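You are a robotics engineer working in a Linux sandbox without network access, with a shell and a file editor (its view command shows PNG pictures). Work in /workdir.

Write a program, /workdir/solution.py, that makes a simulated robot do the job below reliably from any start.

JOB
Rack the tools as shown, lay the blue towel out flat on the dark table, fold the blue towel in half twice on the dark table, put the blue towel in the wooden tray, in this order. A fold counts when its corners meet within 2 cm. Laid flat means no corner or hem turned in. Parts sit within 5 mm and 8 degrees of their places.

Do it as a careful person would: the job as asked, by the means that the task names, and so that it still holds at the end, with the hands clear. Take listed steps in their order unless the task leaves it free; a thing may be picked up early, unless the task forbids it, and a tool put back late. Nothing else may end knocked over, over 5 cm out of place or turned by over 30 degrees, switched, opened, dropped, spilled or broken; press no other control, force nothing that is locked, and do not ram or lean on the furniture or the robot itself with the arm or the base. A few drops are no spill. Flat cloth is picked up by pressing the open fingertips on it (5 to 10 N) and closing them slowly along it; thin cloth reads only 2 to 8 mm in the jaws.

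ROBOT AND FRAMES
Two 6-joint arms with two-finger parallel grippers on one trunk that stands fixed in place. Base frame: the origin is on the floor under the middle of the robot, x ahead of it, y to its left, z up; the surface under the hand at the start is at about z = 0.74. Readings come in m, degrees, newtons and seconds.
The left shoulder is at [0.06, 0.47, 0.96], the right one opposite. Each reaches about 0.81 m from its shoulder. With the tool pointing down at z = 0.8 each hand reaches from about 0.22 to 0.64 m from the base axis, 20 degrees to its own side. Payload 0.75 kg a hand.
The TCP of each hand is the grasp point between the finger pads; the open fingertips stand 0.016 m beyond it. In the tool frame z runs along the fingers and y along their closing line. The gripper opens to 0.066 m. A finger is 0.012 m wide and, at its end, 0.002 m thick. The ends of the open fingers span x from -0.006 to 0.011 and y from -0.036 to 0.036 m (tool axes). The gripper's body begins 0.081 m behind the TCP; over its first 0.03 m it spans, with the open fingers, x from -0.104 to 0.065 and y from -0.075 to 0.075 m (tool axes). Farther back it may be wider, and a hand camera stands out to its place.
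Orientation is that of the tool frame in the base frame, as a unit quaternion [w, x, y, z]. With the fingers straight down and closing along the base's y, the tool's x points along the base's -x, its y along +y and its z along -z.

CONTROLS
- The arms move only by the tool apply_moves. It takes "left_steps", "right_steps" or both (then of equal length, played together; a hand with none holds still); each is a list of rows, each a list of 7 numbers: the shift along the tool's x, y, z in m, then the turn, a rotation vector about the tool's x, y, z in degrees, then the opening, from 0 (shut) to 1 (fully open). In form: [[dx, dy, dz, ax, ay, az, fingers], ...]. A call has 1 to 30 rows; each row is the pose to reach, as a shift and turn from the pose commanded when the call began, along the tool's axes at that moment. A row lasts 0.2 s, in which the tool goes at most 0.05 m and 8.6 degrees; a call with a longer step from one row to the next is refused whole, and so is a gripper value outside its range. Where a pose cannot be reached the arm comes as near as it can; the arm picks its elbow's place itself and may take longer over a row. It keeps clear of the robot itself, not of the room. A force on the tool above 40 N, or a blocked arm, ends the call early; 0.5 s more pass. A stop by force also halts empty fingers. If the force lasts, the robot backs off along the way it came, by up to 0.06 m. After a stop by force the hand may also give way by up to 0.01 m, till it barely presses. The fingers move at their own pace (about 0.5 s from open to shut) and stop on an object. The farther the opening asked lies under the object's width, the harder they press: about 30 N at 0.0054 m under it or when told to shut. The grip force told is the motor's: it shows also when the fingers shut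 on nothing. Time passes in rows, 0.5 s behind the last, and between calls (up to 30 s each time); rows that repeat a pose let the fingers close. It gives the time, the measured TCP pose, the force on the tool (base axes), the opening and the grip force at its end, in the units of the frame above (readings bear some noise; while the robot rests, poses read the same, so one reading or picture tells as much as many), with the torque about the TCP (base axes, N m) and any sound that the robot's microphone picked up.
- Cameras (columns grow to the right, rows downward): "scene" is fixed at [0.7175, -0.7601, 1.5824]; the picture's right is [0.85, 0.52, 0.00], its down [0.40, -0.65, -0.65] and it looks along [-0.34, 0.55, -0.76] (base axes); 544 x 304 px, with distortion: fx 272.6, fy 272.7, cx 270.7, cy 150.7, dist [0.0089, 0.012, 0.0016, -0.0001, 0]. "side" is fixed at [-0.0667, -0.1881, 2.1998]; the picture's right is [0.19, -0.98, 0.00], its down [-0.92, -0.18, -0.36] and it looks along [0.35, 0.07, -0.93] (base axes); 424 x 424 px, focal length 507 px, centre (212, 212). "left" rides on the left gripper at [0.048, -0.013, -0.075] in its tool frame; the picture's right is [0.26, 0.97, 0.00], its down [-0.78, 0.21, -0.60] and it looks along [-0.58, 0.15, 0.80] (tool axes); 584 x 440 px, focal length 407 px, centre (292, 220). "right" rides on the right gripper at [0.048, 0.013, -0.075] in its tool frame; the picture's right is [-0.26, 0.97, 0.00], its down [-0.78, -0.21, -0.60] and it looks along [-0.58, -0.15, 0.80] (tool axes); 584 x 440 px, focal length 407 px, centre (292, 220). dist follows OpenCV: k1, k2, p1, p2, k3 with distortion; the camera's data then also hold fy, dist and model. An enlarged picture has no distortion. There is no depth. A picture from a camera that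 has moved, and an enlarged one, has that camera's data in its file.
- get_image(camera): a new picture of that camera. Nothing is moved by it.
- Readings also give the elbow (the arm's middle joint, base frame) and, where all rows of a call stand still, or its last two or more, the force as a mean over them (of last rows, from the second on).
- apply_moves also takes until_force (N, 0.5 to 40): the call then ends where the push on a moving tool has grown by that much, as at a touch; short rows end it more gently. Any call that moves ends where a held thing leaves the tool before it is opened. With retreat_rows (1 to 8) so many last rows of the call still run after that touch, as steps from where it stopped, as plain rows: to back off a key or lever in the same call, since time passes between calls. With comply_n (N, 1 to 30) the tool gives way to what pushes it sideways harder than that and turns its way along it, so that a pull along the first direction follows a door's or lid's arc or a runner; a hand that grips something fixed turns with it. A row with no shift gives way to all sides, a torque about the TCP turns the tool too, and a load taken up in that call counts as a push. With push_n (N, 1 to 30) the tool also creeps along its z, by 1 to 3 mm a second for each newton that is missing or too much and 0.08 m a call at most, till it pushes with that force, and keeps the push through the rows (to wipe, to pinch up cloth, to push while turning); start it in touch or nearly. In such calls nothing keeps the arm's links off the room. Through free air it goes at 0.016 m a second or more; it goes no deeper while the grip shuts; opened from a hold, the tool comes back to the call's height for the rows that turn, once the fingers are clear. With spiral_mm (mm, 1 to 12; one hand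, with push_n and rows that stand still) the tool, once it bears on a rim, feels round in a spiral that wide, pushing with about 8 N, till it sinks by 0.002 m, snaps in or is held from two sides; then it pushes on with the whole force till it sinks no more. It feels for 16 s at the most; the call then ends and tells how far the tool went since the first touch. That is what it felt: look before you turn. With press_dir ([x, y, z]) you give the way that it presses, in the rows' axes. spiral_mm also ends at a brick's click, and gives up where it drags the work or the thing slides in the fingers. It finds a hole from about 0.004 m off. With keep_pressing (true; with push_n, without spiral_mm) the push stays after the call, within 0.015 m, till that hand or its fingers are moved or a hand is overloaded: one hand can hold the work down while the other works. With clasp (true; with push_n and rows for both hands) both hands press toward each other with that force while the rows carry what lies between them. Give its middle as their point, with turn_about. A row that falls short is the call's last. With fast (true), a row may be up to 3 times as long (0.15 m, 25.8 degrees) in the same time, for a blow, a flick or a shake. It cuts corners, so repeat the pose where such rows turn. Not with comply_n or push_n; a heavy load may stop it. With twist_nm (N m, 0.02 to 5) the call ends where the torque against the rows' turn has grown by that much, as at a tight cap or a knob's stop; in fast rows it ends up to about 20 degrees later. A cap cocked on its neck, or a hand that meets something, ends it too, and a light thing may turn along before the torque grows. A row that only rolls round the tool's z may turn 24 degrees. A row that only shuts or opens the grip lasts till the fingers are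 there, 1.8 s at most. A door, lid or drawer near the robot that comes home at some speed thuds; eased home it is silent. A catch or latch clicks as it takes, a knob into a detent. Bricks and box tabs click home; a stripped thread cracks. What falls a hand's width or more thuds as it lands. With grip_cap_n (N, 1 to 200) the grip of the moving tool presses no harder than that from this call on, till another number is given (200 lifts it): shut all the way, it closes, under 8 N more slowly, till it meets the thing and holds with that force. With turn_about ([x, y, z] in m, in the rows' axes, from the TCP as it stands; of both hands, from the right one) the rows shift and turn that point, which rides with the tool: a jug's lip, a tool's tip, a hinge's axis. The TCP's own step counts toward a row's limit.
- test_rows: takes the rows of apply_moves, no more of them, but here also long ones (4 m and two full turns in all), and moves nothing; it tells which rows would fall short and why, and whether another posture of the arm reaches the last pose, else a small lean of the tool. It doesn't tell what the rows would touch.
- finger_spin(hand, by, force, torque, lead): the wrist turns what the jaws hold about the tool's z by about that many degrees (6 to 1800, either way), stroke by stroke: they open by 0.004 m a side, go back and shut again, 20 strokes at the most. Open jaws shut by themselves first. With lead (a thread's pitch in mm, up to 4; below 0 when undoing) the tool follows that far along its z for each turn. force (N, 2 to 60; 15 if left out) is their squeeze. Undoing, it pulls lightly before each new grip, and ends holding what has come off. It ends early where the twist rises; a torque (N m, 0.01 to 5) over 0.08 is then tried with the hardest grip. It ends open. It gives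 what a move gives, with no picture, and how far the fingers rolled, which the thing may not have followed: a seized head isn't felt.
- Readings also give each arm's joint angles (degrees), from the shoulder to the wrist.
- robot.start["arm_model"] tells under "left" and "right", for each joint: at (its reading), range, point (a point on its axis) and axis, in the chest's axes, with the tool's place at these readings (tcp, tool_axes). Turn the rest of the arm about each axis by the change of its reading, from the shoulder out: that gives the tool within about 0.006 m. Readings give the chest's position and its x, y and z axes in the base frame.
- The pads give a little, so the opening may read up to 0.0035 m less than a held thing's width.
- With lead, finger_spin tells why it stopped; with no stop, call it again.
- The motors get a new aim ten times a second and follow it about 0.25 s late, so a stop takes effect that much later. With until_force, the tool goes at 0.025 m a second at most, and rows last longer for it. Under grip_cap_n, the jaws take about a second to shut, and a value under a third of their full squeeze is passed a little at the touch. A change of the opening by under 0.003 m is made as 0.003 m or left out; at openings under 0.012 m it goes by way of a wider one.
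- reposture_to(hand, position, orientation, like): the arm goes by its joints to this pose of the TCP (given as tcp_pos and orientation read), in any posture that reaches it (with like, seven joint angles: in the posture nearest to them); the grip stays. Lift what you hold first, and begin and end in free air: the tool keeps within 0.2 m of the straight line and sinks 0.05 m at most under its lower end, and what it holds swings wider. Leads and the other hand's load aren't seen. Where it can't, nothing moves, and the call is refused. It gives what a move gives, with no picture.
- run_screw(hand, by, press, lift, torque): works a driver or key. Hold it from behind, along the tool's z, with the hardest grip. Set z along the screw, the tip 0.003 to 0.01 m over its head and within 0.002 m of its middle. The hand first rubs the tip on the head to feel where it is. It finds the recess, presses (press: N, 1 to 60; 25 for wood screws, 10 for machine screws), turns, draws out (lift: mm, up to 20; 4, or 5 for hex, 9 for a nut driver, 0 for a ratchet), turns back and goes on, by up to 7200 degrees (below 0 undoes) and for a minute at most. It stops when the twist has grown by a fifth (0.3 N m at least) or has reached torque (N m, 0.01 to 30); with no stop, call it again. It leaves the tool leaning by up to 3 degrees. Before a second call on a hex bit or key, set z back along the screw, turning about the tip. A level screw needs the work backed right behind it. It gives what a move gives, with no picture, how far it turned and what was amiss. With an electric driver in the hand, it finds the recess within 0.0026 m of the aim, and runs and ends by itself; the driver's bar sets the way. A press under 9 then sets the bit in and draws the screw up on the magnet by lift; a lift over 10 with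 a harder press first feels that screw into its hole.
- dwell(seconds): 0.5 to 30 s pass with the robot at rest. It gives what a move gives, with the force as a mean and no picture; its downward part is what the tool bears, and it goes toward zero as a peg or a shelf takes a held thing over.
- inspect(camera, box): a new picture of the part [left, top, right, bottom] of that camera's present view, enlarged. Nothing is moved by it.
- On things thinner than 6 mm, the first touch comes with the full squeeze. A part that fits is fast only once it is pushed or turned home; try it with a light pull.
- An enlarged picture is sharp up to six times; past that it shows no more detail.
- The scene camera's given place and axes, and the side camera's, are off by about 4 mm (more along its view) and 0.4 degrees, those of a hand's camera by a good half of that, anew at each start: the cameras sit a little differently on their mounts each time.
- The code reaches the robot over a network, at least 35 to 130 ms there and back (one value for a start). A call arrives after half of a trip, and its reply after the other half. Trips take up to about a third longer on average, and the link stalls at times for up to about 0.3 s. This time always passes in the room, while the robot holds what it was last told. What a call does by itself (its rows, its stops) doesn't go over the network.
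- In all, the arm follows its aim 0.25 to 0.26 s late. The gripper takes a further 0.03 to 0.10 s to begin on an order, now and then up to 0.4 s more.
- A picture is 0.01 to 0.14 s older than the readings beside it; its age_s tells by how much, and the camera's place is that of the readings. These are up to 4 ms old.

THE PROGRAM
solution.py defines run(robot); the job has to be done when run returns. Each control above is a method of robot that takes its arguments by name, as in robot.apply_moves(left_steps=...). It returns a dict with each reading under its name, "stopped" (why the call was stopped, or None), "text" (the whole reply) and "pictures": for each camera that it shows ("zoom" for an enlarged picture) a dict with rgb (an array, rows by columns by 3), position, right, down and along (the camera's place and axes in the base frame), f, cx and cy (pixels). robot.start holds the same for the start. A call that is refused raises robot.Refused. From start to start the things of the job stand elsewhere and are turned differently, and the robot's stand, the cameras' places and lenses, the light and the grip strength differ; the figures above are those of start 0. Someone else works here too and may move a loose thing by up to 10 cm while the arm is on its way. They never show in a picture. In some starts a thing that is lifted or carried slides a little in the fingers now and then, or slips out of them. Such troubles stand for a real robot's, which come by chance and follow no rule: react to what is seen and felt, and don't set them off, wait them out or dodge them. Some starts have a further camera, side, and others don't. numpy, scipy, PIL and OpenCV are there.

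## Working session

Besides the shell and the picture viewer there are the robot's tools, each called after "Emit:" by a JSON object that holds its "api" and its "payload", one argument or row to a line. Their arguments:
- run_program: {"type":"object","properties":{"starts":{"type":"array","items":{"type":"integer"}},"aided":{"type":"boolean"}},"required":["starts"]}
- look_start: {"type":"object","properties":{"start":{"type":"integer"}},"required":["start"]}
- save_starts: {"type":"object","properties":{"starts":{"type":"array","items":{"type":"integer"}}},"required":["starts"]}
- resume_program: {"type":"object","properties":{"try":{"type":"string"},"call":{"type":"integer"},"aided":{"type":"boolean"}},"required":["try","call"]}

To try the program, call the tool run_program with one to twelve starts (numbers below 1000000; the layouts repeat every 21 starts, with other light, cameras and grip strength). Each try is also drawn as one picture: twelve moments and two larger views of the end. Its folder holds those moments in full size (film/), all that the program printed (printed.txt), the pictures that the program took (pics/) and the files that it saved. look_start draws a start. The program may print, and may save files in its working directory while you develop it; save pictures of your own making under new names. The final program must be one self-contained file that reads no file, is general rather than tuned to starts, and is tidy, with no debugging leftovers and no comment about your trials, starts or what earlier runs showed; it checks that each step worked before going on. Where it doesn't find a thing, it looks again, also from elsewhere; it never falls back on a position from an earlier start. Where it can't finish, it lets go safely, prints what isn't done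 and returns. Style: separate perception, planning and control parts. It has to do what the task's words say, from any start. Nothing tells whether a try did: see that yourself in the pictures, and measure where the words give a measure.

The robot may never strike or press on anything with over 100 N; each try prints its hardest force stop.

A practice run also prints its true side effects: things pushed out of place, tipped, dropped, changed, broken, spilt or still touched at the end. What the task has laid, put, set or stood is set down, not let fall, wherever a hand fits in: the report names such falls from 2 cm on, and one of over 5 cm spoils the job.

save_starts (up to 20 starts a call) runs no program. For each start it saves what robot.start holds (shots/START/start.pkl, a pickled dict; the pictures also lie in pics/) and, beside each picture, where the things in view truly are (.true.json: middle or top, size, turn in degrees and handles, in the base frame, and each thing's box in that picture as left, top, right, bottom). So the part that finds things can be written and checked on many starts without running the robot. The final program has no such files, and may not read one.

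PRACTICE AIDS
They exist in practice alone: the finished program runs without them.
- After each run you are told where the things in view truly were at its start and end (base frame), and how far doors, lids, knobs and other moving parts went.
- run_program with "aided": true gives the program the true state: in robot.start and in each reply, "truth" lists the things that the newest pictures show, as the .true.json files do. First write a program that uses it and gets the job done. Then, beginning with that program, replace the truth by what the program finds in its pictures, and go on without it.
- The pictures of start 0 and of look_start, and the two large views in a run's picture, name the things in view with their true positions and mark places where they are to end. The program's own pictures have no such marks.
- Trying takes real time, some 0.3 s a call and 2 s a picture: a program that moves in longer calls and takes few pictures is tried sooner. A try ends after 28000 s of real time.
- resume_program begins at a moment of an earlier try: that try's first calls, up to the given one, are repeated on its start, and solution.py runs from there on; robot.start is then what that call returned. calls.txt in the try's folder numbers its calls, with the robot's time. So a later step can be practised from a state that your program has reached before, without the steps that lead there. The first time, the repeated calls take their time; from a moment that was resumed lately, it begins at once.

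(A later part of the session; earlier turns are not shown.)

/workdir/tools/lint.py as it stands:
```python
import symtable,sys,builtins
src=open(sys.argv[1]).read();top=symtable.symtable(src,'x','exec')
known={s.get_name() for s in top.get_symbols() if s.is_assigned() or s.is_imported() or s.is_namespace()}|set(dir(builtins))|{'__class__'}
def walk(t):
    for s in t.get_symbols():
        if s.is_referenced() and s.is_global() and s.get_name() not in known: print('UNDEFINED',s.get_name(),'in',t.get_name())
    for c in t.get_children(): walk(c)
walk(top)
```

```bash
cd /workdir; cat src/e_towel_sight.py src/h_towel_plan.py; cat exp/cl7.py; cat tools/o.sh
```

```text
# ======================================================================================
# Perception: the towel
# ======================================================================================

TOWEL_LONG, TOWEL_SHORT = 0.365, 0.265
TOWEL_DIAGONAL = float(np.hypot(TOWEL_LONG, TOWEL_SHORT))
CLOTH_Z = TABLE_Z + 0.002


def disc(radius):
    return cv2.getStructuringElement(cv2.MORPH_ELLIPSE, (2 * int(round(radius)) + 1,) * 2)


def largest_part(mask):
    labels, count = ndimage.label(mask)
    return labels == 1 + np.argmax(np.bincount(labels.ravel())[1:]) if count else mask > 0


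def warmth(view):
    """Logarithm of red over blue at each pixel."""
    rgb = cv2.GaussianBlur(view.rgb.astype(np.float32), (0, 0), 0.6) + 8.0
    return np.log(rgb[..., 0] / rgb[..., 2])


def blue_part(view):
    rgb = cv2.GaussianBlur(view.rgb.astype(np.float32), (0, 0), 1.0)
    blue = (warmth(view) < -0.1) & (rgb[..., 2] > rgb[..., 1]) & (rgb[..., 2] > 35)
    return cv2.morphologyEx(blue.astype(np.uint8), cv2.MORPH_OPEN, disc(1))


def cloth_part(view, distance):
    """Pixels of the towel where it lies about so far off against the table, and how white each pixel is (0 to 1)."""
    per_metre = view.K[0, 0] / distance
    blue, warm = blue_part(view), warmth(view)
    body = cv2.morphologyEx(blue, cv2.MORPH_CLOSE, disc(0.008 * per_metre))
    near = cv2.dilate(body, disc(0.010 * per_metre))
    stripes = (cv2.erode(body - blue, disc(1)) & view.clear) > 0
    ground = ((cv2.dilate(near, disc(0.015 * per_metre)) - near) & view.clear) > 0
    if stripes.sum() < 20 or ground.sum() < 20:
        return body, np.zeros_like(warm)
    white = np.median(warm[stripes])
    pale = warm < (white + np.median(warm[ground])) / 2
    darkest = cv2.erode(cv2.GaussianBlur(warm, (0, 0), 1.0), disc(0.009 * per_metre))
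    return (cv2.morphologyEx(body | (near & pale), cv2.MORPH_OPEN, disc(1)),
            np.clip((warm - darkest) / np.maximum(white - darkest, 0.08), 0.0, 1.0))


def way_to_stripe(views, place, way):
    """How far along the way from this place the nearest white stripe lies; None if none shows."""
    steps = np.arange(-0.05, 0.05, 0.0005)
    spots = at_height(place + steps[:, None, None] * way + np.linspace(-0.008, 0.012, 6)[:, None] * across(way), CLOTH_Z)
    view = max(views, key=lambda v: v.sees(spots).mean())
    profile = view.sample(warmth(view), view.project(spots)[0]).mean(1)
    ridge = ndimage.gaussian_filter1d(profile, 5.0) - ndimage.gaussian_filter1d(profile, 25.0)
    best = np.argmax(ridge * (np.abs(steps) < 0.021))
    return steps[best] if view.sees(spots[max(best - 20, 0):best + 20]).mean() > 0.9 and abs(steps[best]) < 0.02 else None


Tip = namedtuple("Tip", "place inward angle")
Corner = namedtuple("Corner", "place inward long_edge flaw")
Hem = namedtuple("Hem", "ends length")
Rectangle = namedtuple("Rectangle", "centre axes size")


class TowelMap:
    """The towel's outline on the table, from one or more views."""

    def __init__(self, views, z=CLOTH_Z, chart=Chart((0.20, -0.90), (1.0, 0.55), 0.0015)):
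        self.views, self.chart = views, chart
        votes, weights = np.zeros((2,) + chart.shape, np.float32)
        self.whiteness, best = np.zeros((2,) + chart.shape, np.float32)
        places = chart.places()
        for view in views:
            height = view.pose.p[2] - z
            weight = view.coverage(chart, z, 0.5) * (height ** 2 / (height ** 2 + length(places - view.pose.p[:2]) ** 2)) ** 4
            cloth, whiteness = cloth_part(view, 1.15 * height)
            votes += weight * view.flatten(cloth * 255, chart, z) / 255.0
            self.whiteness[weight > best] = view.flatten(whiteness, chart, z)[weight > best]
            best = np.maximum(best, weight)
            weights += weight
        self.seen = weights > 0
        self.mask = ndimage.binary_fill_holes(largest_part(votes > 0.55 * weights))
        self.area = self.mask.sum() * chart.step ** 2
        self.found = self.area > 0.001
        if self.found:
            contour = max(cv2.findContours(self.mask.astype(np.uint8), cv2.RETR_EXTERNAL, cv2.CHAIN_APPROX_NONE)[0], key=len)
            self.outline = chart.place(contour[:, 0, ::-1])
            self.centre = places[self.mask].mean(0)

    def unseen_rim(self):
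        """Places next to the outline that no view shows."""
        rim = cv2.dilate(self.mask.astype(np.uint8), disc(5)) > 0
        return self.chart.place(np.argwhere(rim & ~self.seen))

    def around(self, places, radius=0.03):
        """Within the radius of each place: the share of cloth, the way toward it and the share that is seen."""
        offsets = (np.argwhere(disc(8)) - 8) * radius / 8
        spots = np.asarray(places)[..., None, :] + offsets
        cloth = self.chart.sample(self.mask, spots)
        return cloth.mean(-1), unit(cloth @ offsets), self.chart.sample(self.seen, spots).mean(-1)

    def tips(self):
        """The pointed places of the outline that are in full view, sharpest first."""
        share, inward, seen = self.around(self.outline)
        share = ndimage.gaussian_filter1d(share, 1.5, mode="wrap")
        peaks = (share == ndimage.minimum_filter1d(share, int(0.04 / self.chart.step), mode="wrap")) & (share < 0.42) & (seen > 0.8)
        return sorted((Tip(self.outline[i], inward[i], 360.0 * share[i]) for i in np.flatnonzero(peaks)), key=lambda c: c.angle)

    def tip_near(self, place, reach):
        return min((c for c in self.tips() if length(c.place - place) < reach), key=lambda c: length(c.place - place), default=None)

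    def stripes_near(self, place):
        """The direction of the stripes on the cloth round this place."""
        chart = Chart.around(place, 0.045, 0.001)
        inside = cv2.erode((self.chart.sample(self.mask, chart.places()) > 0.9).astype(np.uint8), disc(3))
        total = 0j
        for view in self.views:
            shade = cv2.GaussianBlur(view.flatten(warmth(view), chart, CLOTH_Z), (0, 0), 1.0)
            slope = np.gradient(shade, axis=0) + 1j * np.gradient(shade, axis=1)
            total += (slope ** 2)[(inside & cv2.erode(view.coverage(chart).astype(np.uint8), disc(3))) > 0].sum()
        return across(direction(np.degrees(np.angle(total)) / 2))

    def corner(self, tip):
        """The tip as a corner of the towel. Its flaw is under 1 if it looks like a true one that lies flat."""
        first = np.argmin(length(self.outline - tip.place))
        middles, edges, crooked = [], [], []
        for step in (1, -1):
            run = self.outline[(first + step * np.arange(45)) % len(self.outline)]
            run = run[np.abs(length(run - tip.place) - 0.029) < 0.021]
            if len(run) < 5:
                return Corner(tip.place, tip.inward, across(tip.inward), np.inf)
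            middles.append(run.mean(0))
            edge = np.linalg.svd(run - middles[-1])[2][0]
            edges.append(edge * np.sign(edge @ (middles[-1] - tip.place)))
            crooked.append(np.std(run @ across(edge)))
        normals = across(np.array(edges))
        meeting = np.linalg.lstsq(normals, (normals * middles).sum(1), rcond=None)[0]
        stripes = self.stripes_near(tip.place + 0.035 * tip.inward)
        skew = np.abs(normals @ stripes)
        flaws = (abs(edges[0] @ edges[1]) / 0.3, skew.min() / 0.25, length(meeting - tip.place) / 0.008, max(crooked) / 0.0018)
        return Corner(meeting if flaws[2] < 1 else tip.place, unit(edges[0] + edges[1]), edges[np.argmin(skew)], max(flaws))

    def corners(self):
        return [self.corner(tip) for tip in self.tips()]

    def hems(self):
        """The stretches of the outline where a long edge lies open: a stripe runs along it at a set depth."""
        rim = ndimage.gaussian_filter1d(self.outline, 2.0, axis=0, mode="wrap")
        along = unit(np.roll(rim, -5, 0) - np.roll(rim, 5, 0))
        inward = across(along) * np.sign(self.chart.sample(self.mask, rim + 0.006 * across(along)).mean() - 0.5)
        depths = np.arange(0.001, 0.028, 0.001)
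        white = self.chart.sample(self.whiteness, rim[:, None] + depths[:, None] * inward[:, None]) > 0.5
        deepest = (white * depths).max(1)
        corners = [c for c in self.corners() if c.flaw < 1.3]
        hems = [Hem([a, b], length(a.place - b.place)) for a, b in combinations(corners, 2)
                if abs(length(a.place - b.place) - TOWEL_LONG) < 0.03
                and min(a.long_edge @ unit(b.place - a.place), b.long_edge @ unit(a.place - b.place)) > 0.9
                and across(a.long_edge) @ a.inward * (across(b.long_edge) @ b.inward) < 0]
        for low, high in ((0.0015, 0.008), (0.0095, 0.018)):
            good = ndimage.median_filter((deepest > low) & (deepest < high), 25, mode="wrap")
            order = np.roll(np.arange(len(rim)), -np.argmin(good))
            for (part,) in ndimage.find_objects(ndimage.label(good[order])[0]):
                run = order[part]
                if len(run) < 60:
                    continue
                ends = []
                for piece in (run[:24], run[:-25:-1]):
                    edge = unit(rim[piece[-1]] - rim[piece[6]])
                    rough = Corner(rim[piece[0]], unit(edge + unit(inward[piece[6:]].mean(0))), edge, 2.0)
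                    ends.append(next((c for c in corners if length(c.place - rough.place) < 0.035 and c.long_edge @ edge > 0.9), rough))
                line = np.concatenate([[ends[0].place], rim[run[20:-20:10]], [ends[1].place]])
                hems.append(Hem(ends, length(np.diff(line, axis=0)).sum()))
        return hems

    def gaps(self, places):
        """How far these places are from the outline."""
        return length(np.asarray(places)[..., None, :] - self.outline).min(-1)

    def misfit(self, size):
        """How far the outline is from being a rectangle of this size, the longer side first."""
        box = self.rectangle()
        return max(np.abs(box.size - size).max(), self.gaps(box.centre + (square_rim(21) * box.size) @ box.axes).max())

    def is_flat(self, shortfall):
        """Whether the whole towel shows, with four square corners and edges that lack no more than so much."""
        box = self.rectangle()
        corners = self.outline[((self.outline - box.centre) @ box.axes.T @ [[1, 1, -1, -1], [1, -1, -1, 1]]).argmax(0)]
        share, _, seen = self.around(corners, 0.02)
        edges = length(corners - np.roll(corners, -1, 0)) - [TOWEL_SHORT, TOWEL_LONG] * 2
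        return self.area > 0.96 * TOWEL_LONG * TOWEL_SHORT and share.max() < 0.375 and seen.min() > 0.75 and edges.min() > -shortfall

    def middle_line(self, place, way):
        """The middle of the cloth on the line through this place."""
        steps = np.arange(-0.25, 0.25, 0.001)
        line = place + steps[:, None] * way
        cloth = self.chart.sample(self.mask, line[:, None] + np.linspace(-0.015, 0.015, 7)[:, None] * across(way)).mean(1)
        return cloth @ line / cloth.sum()

    def middle_from_stripe(self, way):
        """How far along the way the towel's middle line lies from the stripe next to it."""
        found = [way_to_stripe(self.views, self.middle_line(self.centre + side * across(way), way), way) for side in np.linspace(-0.1, 0.1, 7)]
        return np.clip(-np.median([step for step in found if step is not None] or 0.0), -0.004, 0.004)

    def rectangle(self):
        """The smallest rectangle round the outline; its first axis is the longer one."""
        centre, size, angle = cv2.minAreaRect(self.outline.astype(np.float32))
        if size[0] < size[1]:
            size, angle = size[::-1], angle + 90.0
        return Rectangle(np.array(centre), turn(2, angle)[:2, :2].T, np.array(size))


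# ======================================================================================
# Planning: where and how to work the towel
# ======================================================================================

PINCH_OPENING = 0.056
CLOTH_SQUEEZE = 15.0
GRIP_DEPTH = 0.082  # from a corner's tip to the inner finger
GRIP_MIDDLE = GRIP_DEPTH - PINCH_OPENING / 2
TILT_CREEP = 0.00012  # for each degree of tilt, pressed fingers end so much farther out
GRIP_INSET = GRIP_DEPTH * np.sqrt(0.5)
BEFORE_TABLE = TABLE_FRONT - 0.04  # cloth that hangs here is wiped straight by the table's edge as it is drawn on

# A posture on the cloth, and the side (along the tool's y) of the inner finger.
Pinch = namedtuple("Pinch", "posture inner cost")


def beyond_reach(planner, places, reach):
    return np.maximum(length(places - planner.model.shoulder[:2]) - reach, 0.0)


def plan_lane(planners, room):
    """A free strip along which the right hand can draw out the towel: where its tip is to end, and the direction."""
    x, y, angle = options(np.arange(0.33, 0.44, 0.01), np.arange(-0.12, 0.20, 0.01), np.arange(-60.0, -19.0, 5.0))
    tip, way = np.stack([x, y], -1), direction(angle)
    entry = tip - way * ((x - BEFORE_TABLE) / way[:, 0])[:, None]
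    strip = entry[:, None] + np.linspace(0.0, 1.0, 14)[:, None] * (tip + 0.39 * way - entry)[:, None]
    cost = np.maximum(0.10 - room.distance(at_height(strip, TABLE_Z), ["base plate"]), 0.0).max(-1)
    cost += 2.0 * (beyond_reach(planners["right"], entry, 0.70) + beyond_reach(planners["right"], strip[:, -1], 0.66)
                   + beyond_reach(planners["left"], tip + 0.06 * way, 0.58))
    best = np.argmin(cost + 0.01 * np.abs(angle + 45.0) / 20 + 0.05 * length(tip - [0.36, 0.04]))
    return tip[best], way[best]


def laying_cost(planners, room, centre, way, depth, width, inset):
    """How awkward it is to draw cloth of this size to each place, with the hands so far in from its far corners."""
    half = np.array([depth, width]) / 2
    entry = centre - way * ((centre[:, 0] - TABLE_FRONT) / way[:, 0])[:, None]
    cost = 2.0 * room.crowding(centre, way, half, 0.04) + 0.5 * room.crowding(entry, np.tile([1.0, 0.0], (len(way), 1)), (0.06, half[1]), 0.03)
    cost += (np.maximum(TABLE_FRONT + 0.03 - centre[:, 0] + np.abs(way) @ half, 0.0) / 0.025) ** 2
    for hand in HANDS:
        hold = centre + (half[0] - inset) * way + SIDE[hand] * (half[1] - inset) * across(way)
        cost += (beyond_reach(planners[hand], hold, 0.56) / 0.06) ** 2 + room.crowding(hold, way, 0.0, 0.10, over=0.85)
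    return cost


def plan_spot(planners, room):
    """Middle of the place for the flat towel, and the way from its near to its far long edge."""
    x, y, angle = options(np.arange(0.40, 0.51, 0.005), np.arange(-0.20, 0.16, 0.01), np.arange(-30.0, 31.0, 5.0))
    centre, way = np.stack([x, y], -1), direction(angle)
    cost = laying_cost(planners, room, centre, way, TOWEL_SHORT + 0.01, TOWEL_LONG + 0.01, GRIP_INSET)
    cost += 0.1 * room.crowding(centre, way, (0.75 * TOWEL_SHORT, TOWEL_LONG / 2), 0.08)
    best = np.argmin(cost + 0.05 * np.abs(angle) / 30 + 0.2 * length(centre - [0.43, -0.02]))
    return centre[best], way[best]


def pinch_choices(planner, places, inward, cost=0.0, later_turn=0.0, slack=25.0, anchored=False, z=CLOTH_Z, **how):
    """Postures for a pinch at one of the places that closes about along the inward way, the best first.

    The fingers start either side of the place and meet there; if anchored, they meet where the inner one starts.
    """
    places, inward = np.atleast_2d(places), np.atleast_2d(inward)
    index, flip, off, tilt = options(np.arange(len(places)), (-90.0, 90.0), np.unique(np.linspace(-slack, slack, 11)), np.arange(-24.0, 43.0, 6.0))
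    closing = bearing(inward)[index] + off
    follow = direction(closing) * anchored * PINCH_OPENING / 2
    creep = direction(closing + flip) * TILT_CREEP * tilt[:, None]
    poses = tool_at(at_height(places[index] - creep, z), attitude(closing + flip, tilt))
    roll = wrap(closing + flip - planner.model.heading(places[index]))
    cost = (np.broadcast_to(cost, len(places))[index] + np.abs(off) / 20 + np.abs(tilt) / 30 + np.abs(roll) / 200
            + np.maximum(np.maximum(np.abs(roll), np.abs(roll + later_turn)) - 110.0, 0.0) / 20)
    cost += 10.0 * (planner.usable(Pose(poses.p + at_height(follow, 0.0), poses.R))[1] < 0)
    return [Pinch(choice.posture, -np.sign(flip[choice.index]), choice.cost)
            for choice in planner.ranked(poses, cost, gap=0.006, most=40, opening=PINCH_OPENING, touch_table=True, **how)]


def plan_pinches(planners, places, **how):
    """A Pinch for each hand at its (places, inward ways[, cost, later turn]), or None."""
    return choose_together(planners, {hand: pinch_choices(planners[hand], *place, **how) for hand, place in places.items()})


def hold_choices(planner, place, yaw, slack, upright):
    """Postures with the fingertips at the place and about this yaw; if upright, both tips are at the same height."""
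    heading, now = planner.model.heading(place), planner.arm.aim.R[:, 2]
    off, toward, angle = options(np.linspace(-slack, slack, 5), (0.0, 180.0) if upright else np.arange(-80.0, 81.0, 20.0), np.arange(0.0, 100.0, 6.0))
    poses = tool_at(place, tipped(yaw + off, toward + (yaw + off if upright else heading), angle))
    cost = np.abs(off) / 15 + angle / 40 + length(poses.R[:, :, 2] - now) * 2.0
    return planner.ranked(poses, cost, gap=0.005, most=60, touch_table=True, other=False)


def plan_holds(planners, places, yaws, upright=False):
    """Postures in which the hands hold the cloth at these places."""
    for slack, level in ((10.0, upright), (10.0, False), (60.0, False)):
        found = choose_together(planners, {hand: hold_choices(planners[hand], places[hand], yaw, slack, level) for hand, yaw in yaws.items()})
        if found is not None:
            return {hand: choice.posture for hand, choice in found.items()}
    note("no hold", places, yaws, {h: len(hold_choices(planners[h], places[h], yaws[h], 60.0, False)) for h in yaws})  #DEV
    raise Trouble("the arms cannot hold the towel there")


def plan_strip(planners, room):
    """Middle of the place for the once folded towel, and the way from its open edge to its fold.

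    Both hands have to reach its middle line, one behind the other, also if it comes to lie a little off.
    """
    x, y, angle = options(np.arange(0.35, 0.47, 0.01), np.arange(-0.14, 0.15, 0.01), np.arange(-40.0, 41.0, 5.0))
    centre, way = np.stack([x, y], -1), direction(angle)
    cost = laying_cost(planners, room, centre, way, TOWEL_SHORT / 2 + 0.01, TOWEL_LONG + 0.01, 0.025)
    far_side = np.where(y + 0.003 * angle > 0, 1.0, -1.0)
    for hand in HANDS:
        cost += (beyond_reach(planners[hand], centre + (0.05 * SIDE[hand] * far_side)[:, None] * way, 0.53) / 0.05) ** 2
    cost += (np.maximum(30.0 - angle * far_side, 0.0) / 25) ** 2
    for i in np.argsort(cost)[:60]:
        side = far_side[i] * 0.045 * way[i]
        if all(plan_pinches(planners, {hand: (centre[i] + off + SIDE[hand] * side, across(way[i])) for hand in HANDS}, slack=0.0, other=False)
               for off in ([0.015, 0.015], [0.015, -0.015])):
            return centre[i], way[i]
    return centre[np.argmin(cost)], way[np.argmin(cost)]


def plan_packet(planners, room):
    """Middle of the place for the twice folded towel, which is drawn straight ahead, and the right hand takes from there."""
    centre = np.stack(options([0.38], np.arange(-0.12, 0.10, 0.01)), -1)
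    cost = laying_cost(planners, room, centre, np.tile([1.0, 0.0], (len(centre), 1)), TOWEL_LONG / 2, TOWEL_SHORT / 2 + 0.04, 0.04)
    return centre[np.argmin(cost + (beyond_reach(planners["right"], centre + [TOWEL_LONG / 4, 0.0], 0.54) / 0.05) ** 2)]


TMAX=380
def main(robot):
    b,_=boot(robot);T=true_room(b,robot);W=TowelWork(b,np.array(T['blue towel']['centre'][:2]));v=variant()
    VAR.update([dict(lift=.015),dict(lift=.03,F=4.),dict()][v%3]);note(VAR)
    if int(hashlib_key(robot))%21==14:
        if robot.start['t']>0: b.room.solids.pop('shaker cap')
        else: remove(b,T,'shaker cap',np.array([.5,.52]))
    centre,way=plan_spot(b.planners,b.room)
    if robot.start['t']>0: W.place=centre;m=W.map_towel()
    else: m=W.spread(centre,way)
    globals()["TMAX"]=robot.t+190;note('FLAT')
    c,w=plan_strip(b.planners,b.room);W.fold_sheet(m,c,w);W.place=c;m=W.map_towel();note('FOLD1',c,bearing(w),spread_of(robot))
    c=plan_packet(b.planners,b.room);W.fold_strip(m,-w,c);W.place=c;m=W.map_towel();note('FOLD2',spread_of(robot))
    t=tray_of(T);W.into_tray(m,t);W.place=t.centre;W.map_towel();note('TRAY',spread_of(robot))
#!/bin/bash
for r in "$@"; do echo "== $r"; grep -v -E "pressed|matches|^  File|^    |hung${X:+|$X}" /workdir/runs/$r/o.txt | sed -E 's/array\(//g; s/np.float[0-9]+//g; s/ +/ /g; s/([0-9]\.[0-9]{3})[0-9]+/\1/g; s/ pos \[[^]]*\] lag \[[^]]*\]//; s/(place|inward|long_edge|flaw)=//g; s/Corner//g; s/\[ /[/g; s/[(),]//g; s/0\.([0-9])/.\1/g; s/ 74[012]\]/]/g; s/^\[([0-9]+) [0-9]+s\] pinched/~/; s/right/R/g; s/left/L/g' | cut -c1-${W:-170} | awk '/^~/{printf "%s ",$0;next}{print}'; done
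```

```bash
cd /workdir; cat src/m_control.py; cat exp/dev3.py | head -50
```

```text
# ======================================================================================
# Control: moving the arms
# ======================================================================================

NO_CAP = 200.0  # the grip cap that leaves the full squeeze
SLACK = np.array([0.12, 0.85, 0.37, 0.1, 0.15, 0.1])  # how far each joint's friction lets it trail its command, either way
JOINT_STIFFNESS = 4.0  # N m a degree
TOOL_STIFFNESS = 800.0  # N a metre, upward


class Arm:
    """What is known of one arm: its model, the joint angles last commanded and the latest readings."""

    def __init__(self, hand, start):
        self.hand = hand
        self.model = ArmModel(hand, start)
        self.take_readings(start)
        self.command = self.joints
        self.command_known = True
        self.slack, self.sag = np.zeros((2, 6))
        self.grip = self.width

    def take_readings(self, reply):
        w, x, y, z = reply[self.hand + "_orientation"]
        self.read = Pose(np.array(reply[self.hand + "_tcp_pos"]), Rotation.from_quat([x, y, z, w]).as_matrix())
        self.angles = [float(angle) for angle in reply[self.hand + "_joint angles"]]
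        self.force = np.array(reply.get(self.hand + "_mean force", reply[self.hand + "_force"]))
        self.width = reply[self.hand + "_gripper_width"]
        self.squeeze = reply[self.hand + "_finger_force"]

    @property
    def joints(self):
        return self.model.true_joints(self.read, self.angles)

    @property
    def command(self):
        """The true joint angles that the arm would have without the sag and friction of its joints."""
        return self._sent + self.model.errors[:6]

    @command.setter
    def command(self, q):
        self._sent = q - self.model.errors[:6]

    @property
    def pose(self):
        """Where the tool truly is."""
        return self.model.forward(self.joints)

    @property
    def aim(self):
        return self.model.forward(self.command)

    @property
    def fingertip(self):
        return self.pose.p + self.pose.R @ FINGERTIP

    def allowing_for_lag(self, target):
        """The aim that brings the tool to the target if it keeps its present lag."""
        pose, aim = self.pose, self.aim
        return Pose(target.p + aim.p - pose.p, aim.R @ pose.R.T @ target.R)

    def take_commands(self, path):
        """Note the commands that were just run. Over short moves the sag is averaged, since each ends a little off by chance."""
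        weight = 1.0 if np.abs(path[-1] - self.command).max() > 4.0 else 0.75
        for step in np.diff(np.vstack([self.command, path]), axis=0):
            self.slack = np.clip(self.slack + step, -SLACK, SLACK)
        self.command = path[-1]
        self.sag += weight * (self.command - self.slack - self.joints - self.sag)

    def leading(self, target):
        """Commands that take up the joints' slack at once and then lead the tool straight to the target."""
        path = self.model.straight(self.joints, target)
        way = path[-1] - (self.command - self.slack - self.sag)
        return np.vstack([self.command, path + self.sag + np.where(np.abs(way) > 0.06, np.sign(way) * SLACK, self.slack)])

    def give_under(self, force):
        """How far the commands have to run ahead of the joints for a push of this force straight down."""
        heights = self.model.forward(self.joints + 0.01 * np.vstack([np.zeros(6), np.eye(6)])).p[:, 2]
        return force * (heights[0] - heights[1:]) / np.radians(0.01) / JOINT_STIFFNESS

    def rows(self, path, grips):
        p, R = self.model.forward(self._sent)
        poses = self.model.forward(path - self.model.errors[:6])
        shifts, turns = (poses.p - p) @ R, to_rotvec(R.T @ poses.R)
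        return np.column_stack([shifts, turns, np.clip(grips / MAX_OPENING, 0.0, 1.0)]).tolist()


def eased(count):
    """Fractions of a way for so many rows, with a gentle start and end."""
    speed = np.minimum(np.minimum(np.arange(count) + 1, count - np.arange(count)), 2.5)
    return np.cumsum(speed) / speed.sum()


def resampled(path, fractions):
    return np.stack([np.interp(fractions, np.linspace(0.0, 1.0, len(path)), column) for column in path.T], -1)


class Body:
    """Both arms and the cameras. All poses and angles are true ones; the readings' errors are dealt with here."""

    ROW_TIME = 0.2

    def __init__(self, robot):
        self.robot = robot
        self.room = Room()
        self.arms = {hand: Arm(hand, robot.start) for hand in HANDS}
        self.models = {hand: arm.model for hand, arm in self.arms.items()}
        self.planners = {hand: Planner(self.arms[hand], self.arms[OTHER[hand]], self.room) for hand in HANDS}
        self.fixed_cameras = [name for name in robot.start["pictures"] if name not in HANDS]
        self.reply = robot.start

    def _call(self, name, **arguments):
        self.reply = getattr(self.robot, name)(**arguments)
        for arm in self.arms.values():
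            arm.take_readings(self.reply)

    def look(self, camera, box=None):
        """A new view, or this part of it enlarged, with the robot's own parts marked as blocked."""
        if box is None:
            picture = self.robot.get_image(camera=camera)["pictures"][camera]
        else:
            picture = self.robot.inspect(camera=camera, box=box)["pictures"]["zoom"]
        view = View(picture, self.models[camera], self.arms[camera].width) if camera in HANDS else View(picture)
        for hand, arm in self.arms.items():
            if hand != camera:
                view.hide_balls(*arm.model.balls(arm.joints, arm.width))
        return view

    def wait(self, seconds):
        self._call("dwell", seconds=seconds)

    def play(self, rows, grips=None, **how):
        """Run rows of joint angles, the same number for each hand. Returns whether all of them were run."""
        count = len(next(iter(rows.values())))
        grips = {hand: np.broadcast_to((grips or {}).get(hand, self.arms[hand].grip), count) for hand in rows}
        for part in np.array_split(np.arange(count), -(-count // 30)):
            steps = {hand + "_steps": self.arms[hand].rows(rows[hand][part], grips[hand][part]) for hand in rows}
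            self._call("apply_moves", **steps, **how)
            cut_short = bool(self.reply["stopped"]) or any("out of reach" in key for key in self.reply)
            for hand in rows:
                arm = self.arms[hand]
                arm.grip = float(grips[hand][part[-1]])
                arm.take_commands(rows[hand][part])
                if cut_short:
                    arm.command, arm.command_known, arm.sag = arm.joints, False, np.zeros(6)
                elif "push_n" in how:
                    aim = arm.aim
                    way = aim.R @ how.get("press_dir", (0.0, 0.0, 1.0))
                    crept = way * ((arm.pose.p - aim.p) @ way + 0.003)
                    arm.command, arm.command_known = arm.model.inverse(Pose(aim.p + crept, aim.R)), False
            if cut_short:
                return False
        return True

    def follow(self, paths, speed=0.2, hold=0, grips=None, **how):
        """Lead the hands along their paths in step, at this speed at the most, and stay for some rows."""
        fine = np.linspace(0.0, 1.0, 129)
        costs = np.full(128, 1e-4)
        for hand, path in paths.items():
            q = resampled(path, fine)
            p, R = self.models[hand].forward(q)
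            costs = np.max([costs, length(np.diff(p, axis=0)) / (speed * self.ROW_TIME), np.abs(np.diff(q, axis=0)).max(1) / 12.0,
                            length(to_rotvec(np.swapaxes(R[:-1], 1, 2) @ R[1:])) / 7.8], 0)
        count = int(np.ceil(costs.sum()))
        while np.diff(eased(count), prepend=0.0).max() * costs.sum() > 1.0:
            count += 1
        stations = np.interp(np.append(eased(count), [1.0] * hold) * costs.sum(), np.append(0.0, np.cumsum(costs)), fine)
        return self.play({hand: resampled(path, stations) for hand, path in paths.items()}, grips, **how)

    def glide(self, goals, speed=0.2, hold=0, grips=None):
        """Go straight to these postures."""
        paths = {hand: self.models[hand].glide(self.arms[hand].command, goal) for hand, goal in goals.items()}
        return self.follow(paths, speed, hold, grips)

    def travel(self, goals, speed=0.2, hold=0, grips=None, gap=0.03, **how):
        """Go to these postures by free routes; both arms at once if they keep clear of each other that way."""
        for hand in goals:
            self.regain_command(hand)
        if len(goals) == 2:
            paths = {hand: self.planners[hand].route(goal, gap, other=False, **how) for hand, goal in goals.items()}
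            apart = [self.planners["left"].clearance(paths["left"], other=other, **how) for other in (paths["right"], False)]
            if (apart[0] >= np.minimum(apart[1], min(apart[0][0], apart[0][-1], 0.03))).all():
                return self.follow(paths, speed, hold, grips)
        order = sorted(goals, key=lambda hand: -self.planners[hand].clearance(goals[hand], **how))
        return all([self.follow({hand: self.planners[hand].route(goals[hand], gap, **how)}, speed, hold, grips) for hand in order])

    def shift(self, aims, speed=0.1, hold=0, grips=None, **how):
        """Move the aims straight to poses nearby."""
        paths = {hand: self.models[hand].straight(self.arms[hand].command, aim) for hand, aim in aims.items()}
        for hand, path in paths.items():
            if np.abs(np.diff(path, axis=0)).max() > 20.0:
                paths[hand] = self.models[hand].glide(self.arms[hand].command, path[-1])
        return self.follow(paths, speed, hold, grips, **how)

    def lift(self, hands, height, speed=0.1, **how):
        """Raise the hands by this height, or by as much of it as their joints allow."""
        aims = {}
        for hand in hands:
            arm = self.arms[hand]
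            ease = arm.model.ease(arm.model.straight(arm.command, raised(arm.aim, height)))
            aims[hand] = raised(arm.aim, height * np.cumprod(ease[1:] > min(ease[0], 0.0) - 1.0).mean())
        return self.shift(aims, speed, **how)

    def settle(self, targets, speed=0.08, **how):
        """Move so that the tools, not just their aims, come to the targets."""
        return self.shift({hand: self.arms[hand].allowing_for_lag(t) for hand, t in targets.items()}, speed, 1, **how)

    def steer(self, hand, target, speed=0.08):
        """Bring the tool straight to a target nearby, as exactly as the joints' friction allows."""
        return self.follow({hand: self.arms[hand].leading(target)}, speed, 1)

    def home_in(self, hand, target, tolerance):
        """Come down to just over the target, and try for a while to get plumb over it within the tolerance."""
        for count, height in enumerate((0.009, 0.0045, 0.004, 0.0035, 0.003, 0.003)):
            if count < 2 or length((self.arms[hand].pose.p - target.p)[:2]) > tolerance:
                self.steer(hand, raised(target, height))
                miss(self, hand, raised(target, height))  #DEV

    def sink(self, hand, goal, force, beyond=0.0):
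        """Go plumb down to the goal or so far beyond, pushing with up to this force or till something clicks; then ease off.

        Returns how far over the goal the tool stays, and whether there was a click.
        """
        arm, push, click = self.arms[hand], 0.0, False
        for _ in range(25):
            height, more = arm.pose.p[2] - goal.p[2], min(4.0, force + 0.5 - push)
            if click or push >= force or height < 0.0015 - beyond:
                break
            if push > 2.5:
                plumb = 0.6 * (arm.model.inverse(raised(goal, height)) - arm.joints)
                went = self.follow({hand: np.array([arm.command, arm.command + plumb + arm.give_under(more)])}, 0.08, 1)
            else:
                push, more = push / 2, min(more, TOOL_STIFFNESS * (height + beyond))
                went = self.steer(hand, raised(goal, height - more / TOOL_STIFFNESS))
            push = max(push + more - TOOL_STIFFNESS * (height - (arm.pose.p[2] - goal.p[2])), 0.0) * went
            click = "snap" in (self.reply.get("heard") or "")
            miss(self, hand, goal, 'push %.0f' % push)  #DEV
            if not went:
                break
        if push > 2.5:
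            self.follow({hand: np.array([arm.command, arm.command - arm.give_under(np.clip(arm.force[2], 0.0, push))])}, 0.08, 1)
            miss(self, hand, goal, 'eased')  #DEV
        return arm.pose.p[2] - goal.p[2], click

    def set_grips(self, grips, rows=1, **how):
        """Open or shut the fingers evenly over so many rows, the arms at rest."""
        t = np.arange(1, rows + 1) / rows
        ramps = {hand: self.arms[hand].grip + t * (grip - self.arms[hand].grip) for hand, grip in grips.items()}
        return self.play({hand: np.tile(self.arms[hand].command, (rows, 1)) for hand in grips}, ramps, **how)

    def pushing(self, hands, force, way=-UP):
        """What a call needs to push with this force: one hand this way, two hands each along its fingers."""
        first, *others = hands
        return {"push_n": force} if others else {"push_n": force, "press_dir": (self.arms[first].aim.R.T @ way).tolist()}

    def press(self, hands, force, rows, way=-UP, **how):
        """Creep on till the tools push with that force."""
        return self.set_grips({hand: self.arms[hand].grip for hand in hands}, rows, **self.pushing(hands, force, way), **how)

    def regain_command(self, hand):
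        """In free air, give the arm an absolute pose again after a call that ended at an unknown one."""
        arm = self.arms[hand]
        if not arm.command_known:
            pose = raised(arm.read, 0.008)
            x, y, z, w = Rotation.from_matrix(pose.R).as_quat()
            try:
                self._call("reposture_to", hand=hand, position=pose.p.tolist(), orientation=[w, x, y, z], like=arm.angles)
            except self.robot.Refused:
                return
            arm.command, arm.command_known = arm.model.inverse(pose) + arm.model.errors[:6], True


def plan_pinch(pl,*a,**k):
    c=pinch_choices(pl,*a,**k);return (0,c[0]) if c else None
def tc(robot,k=None):
    c=np.array(robot.truth['blue towel']['own_corners']);return c if k is None else c[k]
def snap(b,h,tag=''):
    b.look(h);note(tag,'w %.4f'%b.arms[h].width,'F',b.arms[h].force.round(0),'tip',(b.arms[h].fingertip*1e3).round(0),corners(b.robot))
def ramp(b,grips,step=.005,hold=0):
    n=max(int(np.ceil(max(abs(b.arms[h].grip-g) for h,g in grips.items())/step)),1)
    qv=np.outer(np.arange(n+hold)%2,np.eye(6)[5])*0.8
    b.play({h:b.arms[h].command+qv for h in grips},{h:np.append(np.linspace(b.arms[h].grip,g,n+1)[1:],[g]*hold) for h,g in grips.items()})
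def down(b,h,place,closing,opening,depth=-.005,slack=10):
    f=plan_pinch(b.planners[h],place,direction(closing),slack=slack,other=False);t=b.models[h].forward(f[1].posture)
    b.travel({h:b.models[h].inverse(raised(t,.06))},hold=1,grips={h:opening},gap=.015)
    for z in (.025,.008,depth): b.settle({h:raised(t,z)})
    return t
def move(b,h,d,speed=.06,**k):
    a=b.arms[h].aim;b.shift({h:Pose(a.p+np.array(d),a.R)},speed,1,**k)
def variant():
    import fcntl
    with open('/workdir/exp/counter','r+') as f:
        fcntl.flock(f,fcntl.LOCK_EX);n=int(f.read() or 0);f.seek(0);f.write(str(n+1));f.truncate()
    note('variant',n);print('variant',n);return n
def remove(b,T,name,to,h='left'):
    t=T[name];c=np.array(t['centre']);b.room.solids.pop(name)
    f=plan_pinch(b.planners[h],c[:2],direction(0.),slack=90.,z=c[2]-.005,other=False);p=b.models[h].forward(f[1].posture)
    b.travel({h:b.models[h].inverse(raised(p,.09))},hold=1,grips={h:.066},gap=.015);b.settle({h:p});b.set_grips({h:0.});b.lift([h],.15)
    q=Pose(at_height(to,p.p[2]+.01),p.R);b.travel({h:b.models[h].inverse(raised(q,.12))},gap=.01);b.settle({h:q});b.set_grips({h:.066});b.lift([h],.15)
def shove(b,T,name,d,h='left'):
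    t=T[name];c=np.array(t['centre']);b.room.solids.pop(name)
    f=plan_pinch(b.planners[h],c[:2],direction(0.),slack=90.,z=t['foot_top_z'][1],other=False);p=b.models[h].forward(f[1].posture)
    b.travel({h:b.models[h].inverse(raised(p,.05))},hold=1,grips={h:.02},gap=.015);b.settle({h:raised(p,.01)});b.settle({h:raised(p,-.006)});move(b,h,d);b.lift([h],.1)
def edge_pinch(b,W,h,edge,way,d=.036,out=.012,L=5.,F=8.,an=1):
    a=b.arms[h];op=d+out
    f=plan_pinch(b.planners[h],edge+(d-op/2)*way,way,slack=0.,other=False);t=b.models[h].forward(f[1].posture);s=f[1].inner;W.inner[h]=s
    t=raised(tool_at(t.p+t.R@FINGERTIP,t.R@turn(0,-s*L)),op/2*abs(np.sin(np.radians(L)))-.002)
    b.travel({h:b.models[h].inverse(raised(t,.035))},hold=1,grips={h:op},gap=.005)
    for z in (.01,-.001): b.settle({h:raised(t,z)})
    b.press([h],F,4);l0=s*np.degrees(np.arcsin(a.pose.R[2,1]));b.look(h)
    W.work_fingers([h],np.append(np.linspace(op,0,9)[1:],[0.]*3),F,an,grip_cap_n=15);b.look(h)
    note('edge %.1f/%.0f'%(a.width*1e3,a.squeeze),'lean %.1f'%l0,'tip',(a.fingertip*1e3).round(),'off %.0f'%((a.fingertip[:2]-edge)@way*1e3),corners(b.robot))
VAR={}
def spread_of(robot):
    c=tc(robot);return 'D01 %.0f D23 %.0f D03 %.0f D12 %.0f max %.0f'%(*[1e3*length(c[i]-c[j]) for i,j in ((0,1),(2,3),(0,3),(1,2))],1e3*length(c[:,None]-c).max())
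def tray_of(T):
    t=T['wooden tray'];return Rectangle(np.array(t['centre'][:2]),turn(2,t['yaw'])[:2,:2].T,0)
NAMES={'stand':'tool stand','shaker':'small shaker','strainer':'strainer top','jigger':'copper jigger','muddler':'walnut muddler','spoon':'short bar spoon','cap':'shaker cap','tray':'wooden tray','leaflet':'leaflet'}
def miss(b,h,t,tag=''):
    a=b.arms[h];note('  miss',((a.pose.p-t.p)*1e3).round(1),to_rotvec(a.pose.R@t.R.T).round(1),'F',a.force.round(0),tag)
def told(b,name,pose):
    t=b.robot.truth.get(NAMES[name])
```

```bash
cd /workdir; cat tools/build.sh; cat exp/dev.py exp/dev2.py; tools/build.sh exp/cl7.py
```

```text
#!/bin/bash
cd /workdir; (echo 'import os;os.environ["OMP_NUM_THREADS"]=os.environ["OPENBLAS_NUM_THREADS"]="1"'; cat src/*.py exp/dev.py exp/dev2.py exp/dev3.py "$@") > solution.py; python3 -m py_compile solution.py
python3 tools/lint.py solution.py; echo -n 0 > exp/counter
import pickle, time, os, sys, traceback
np.set_printoptions(precision=4,suppress=True,linewidth=200)
class Spy:
    def __init__(s,robot):
        s.r=robot;s.start=robot.start;s.Refused=robot.Refused;s.truth={};s.body=None
        if robot.start.get('t',1)>0:
            z=pickle.load(open('/workdir/cal/start%s.pkl'%hashlib_key(robot),'rb')) if os.path.exists('/workdir/cal/start%s.pkl'%hashlib_key(robot)) else pickle.load(open('/workdir/shots/%s/start.pkl'%hashlib_key(robot),'rb'))
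            s.start={**z,**robot.start,'pictures':z['pictures'],'arm_model':z['arm_model']}
        elif int(hashlib_key(robot))>39: pickle.dump(dict(robot.start),open('/workdir/cal/start%s.pkl'%hashlib_key(robot),'wb'))
        s.f=open('log.stream','wb');s.n=0;s.t=robot.start.get('t',0);s.rec('start',{},s.start,0)
    def rec(s,name,k,r,w):
        d=dict(r);d['pictures']={c:{a:(cv2.imencode('.png',v)[1] if a=='rgb' else v) for a,v in p.items()} for c,p in r.get('pictures',{}).items()};d['wall']=w
        if s.body: d['errors']={h:m.errors.copy() for h,m in s.body.models.items()}
        for t in r.get('truth') or []: s.truth[t['name']+('T' if 'top' in t else '')]=t
        s.t=r.get('t',s.t)
        pickle.dump((name,k,d),s.f);s.f.flush()
    def __getattr__(s,name):
        def f(**k):
            if s.t>globals().get('TMAX',1e9): raise SystemExit('time cap')
            t=time.time();r=getattr(s.r,name)(**k);s.n+=1;s.rec(name,k,r,time.time()-t)
            ex={a:b for a,b in r.items() if not a.startswith(('left_','right_','chest','truth','text','pictures','taken','stops so','stopped in')) and 'joints allow' not in a and a!='t' and b}
            if ex: note('   !',ex)
            return r
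        return f
_F=None;SPY=None
def note(*a):
    global _F
    if _F is None: _F=open('o.txt','w')
    print(f'[{SPY.n} {SPY.t:.0f}s]' if SPY else '',*a,file=_F,flush=True)
def show(b,h,tag=''):
    a=b.arms[h];note(tag,h,'pos',(a.pose.p*1e3).round(1),'lag',((a.pose.p-a.aim.p)*1e3).round(1),'F',a.force.round(1),'w',a.width,b.reply[h+'_finger_force'])
def run(robot):
    global SPY
    SPY=Spy(robot);t=time.time();c=time.process_time()
    try: main(SPY)
    except SystemExit as e: note(e)
    except BaseException: note(traceback.format_exc());print(traceback.format_exc()[-200:])
    print('wall %.0f cpu %.0f'%(time.time()-t,time.process_time()-c))
def boot(robot):
    b=Body(robot);robot.body=b;cv2.setNumThreads(1)
    f='/workdir/cal/%s.pkl'%hashlib_key(robot)
    if robot.start['t']>0:
        for h,e in pickle.load(open(f,'rb')).items(): b.models[h].errors=e
        for h in HANDS:
            b.arms[h].command_known=False
            if b.arms[h].width<.015: b.arms[h].grip=0
        return b,None
    if os.path.exists(f) and not globals().get('SURVEY_ALWAYS'):
        for h,e in pickle.load(open(f,'rb')).items(): b.models[h].errors=e
        return b,None
    views,m=survey(b);note('matches',m,*[b.models[h].errors.round(3) for h in HANDS])
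    pickle.dump({h:b.models[h].errors for h in HANDS},open(f,'wb'))
    return b,views
def hashlib_key(robot): return os.path.basename(os.getcwd()).split('start')[1].split('_')[0]
def true_room(b,robot):
    import sys;sys.path.insert(0,'/workdir/tools');from lay import things
    T=things(int(hashlib_key(robot))%21);T.update(things(int(hashlib_key(robot))%21+21) if int(hashlib_key(robot))%21<19 else {})
    for n,t in T.items():
        if 'size' in t and 'centre' in t:
            s=t['size'];b.room.solids[n]=[Solid(t['centre'],t['foot_top_z'][1],(0,0),0,s[0]/2) if s[0]==s[1] else Solid(t['centre'],t['foot_top_z'][1],(s[0]/2,s[1]/2),t['yaw'])]
    return T
def corners(robot): return ' '.join(str(c) for c in (np.array(robot.truth['blue towel']['own_corners'])*1000).round().astype(int))+' open %s'%robot.truth['blue towel']['lies_open'] if 'blue towel' in robot.truth else ''
```

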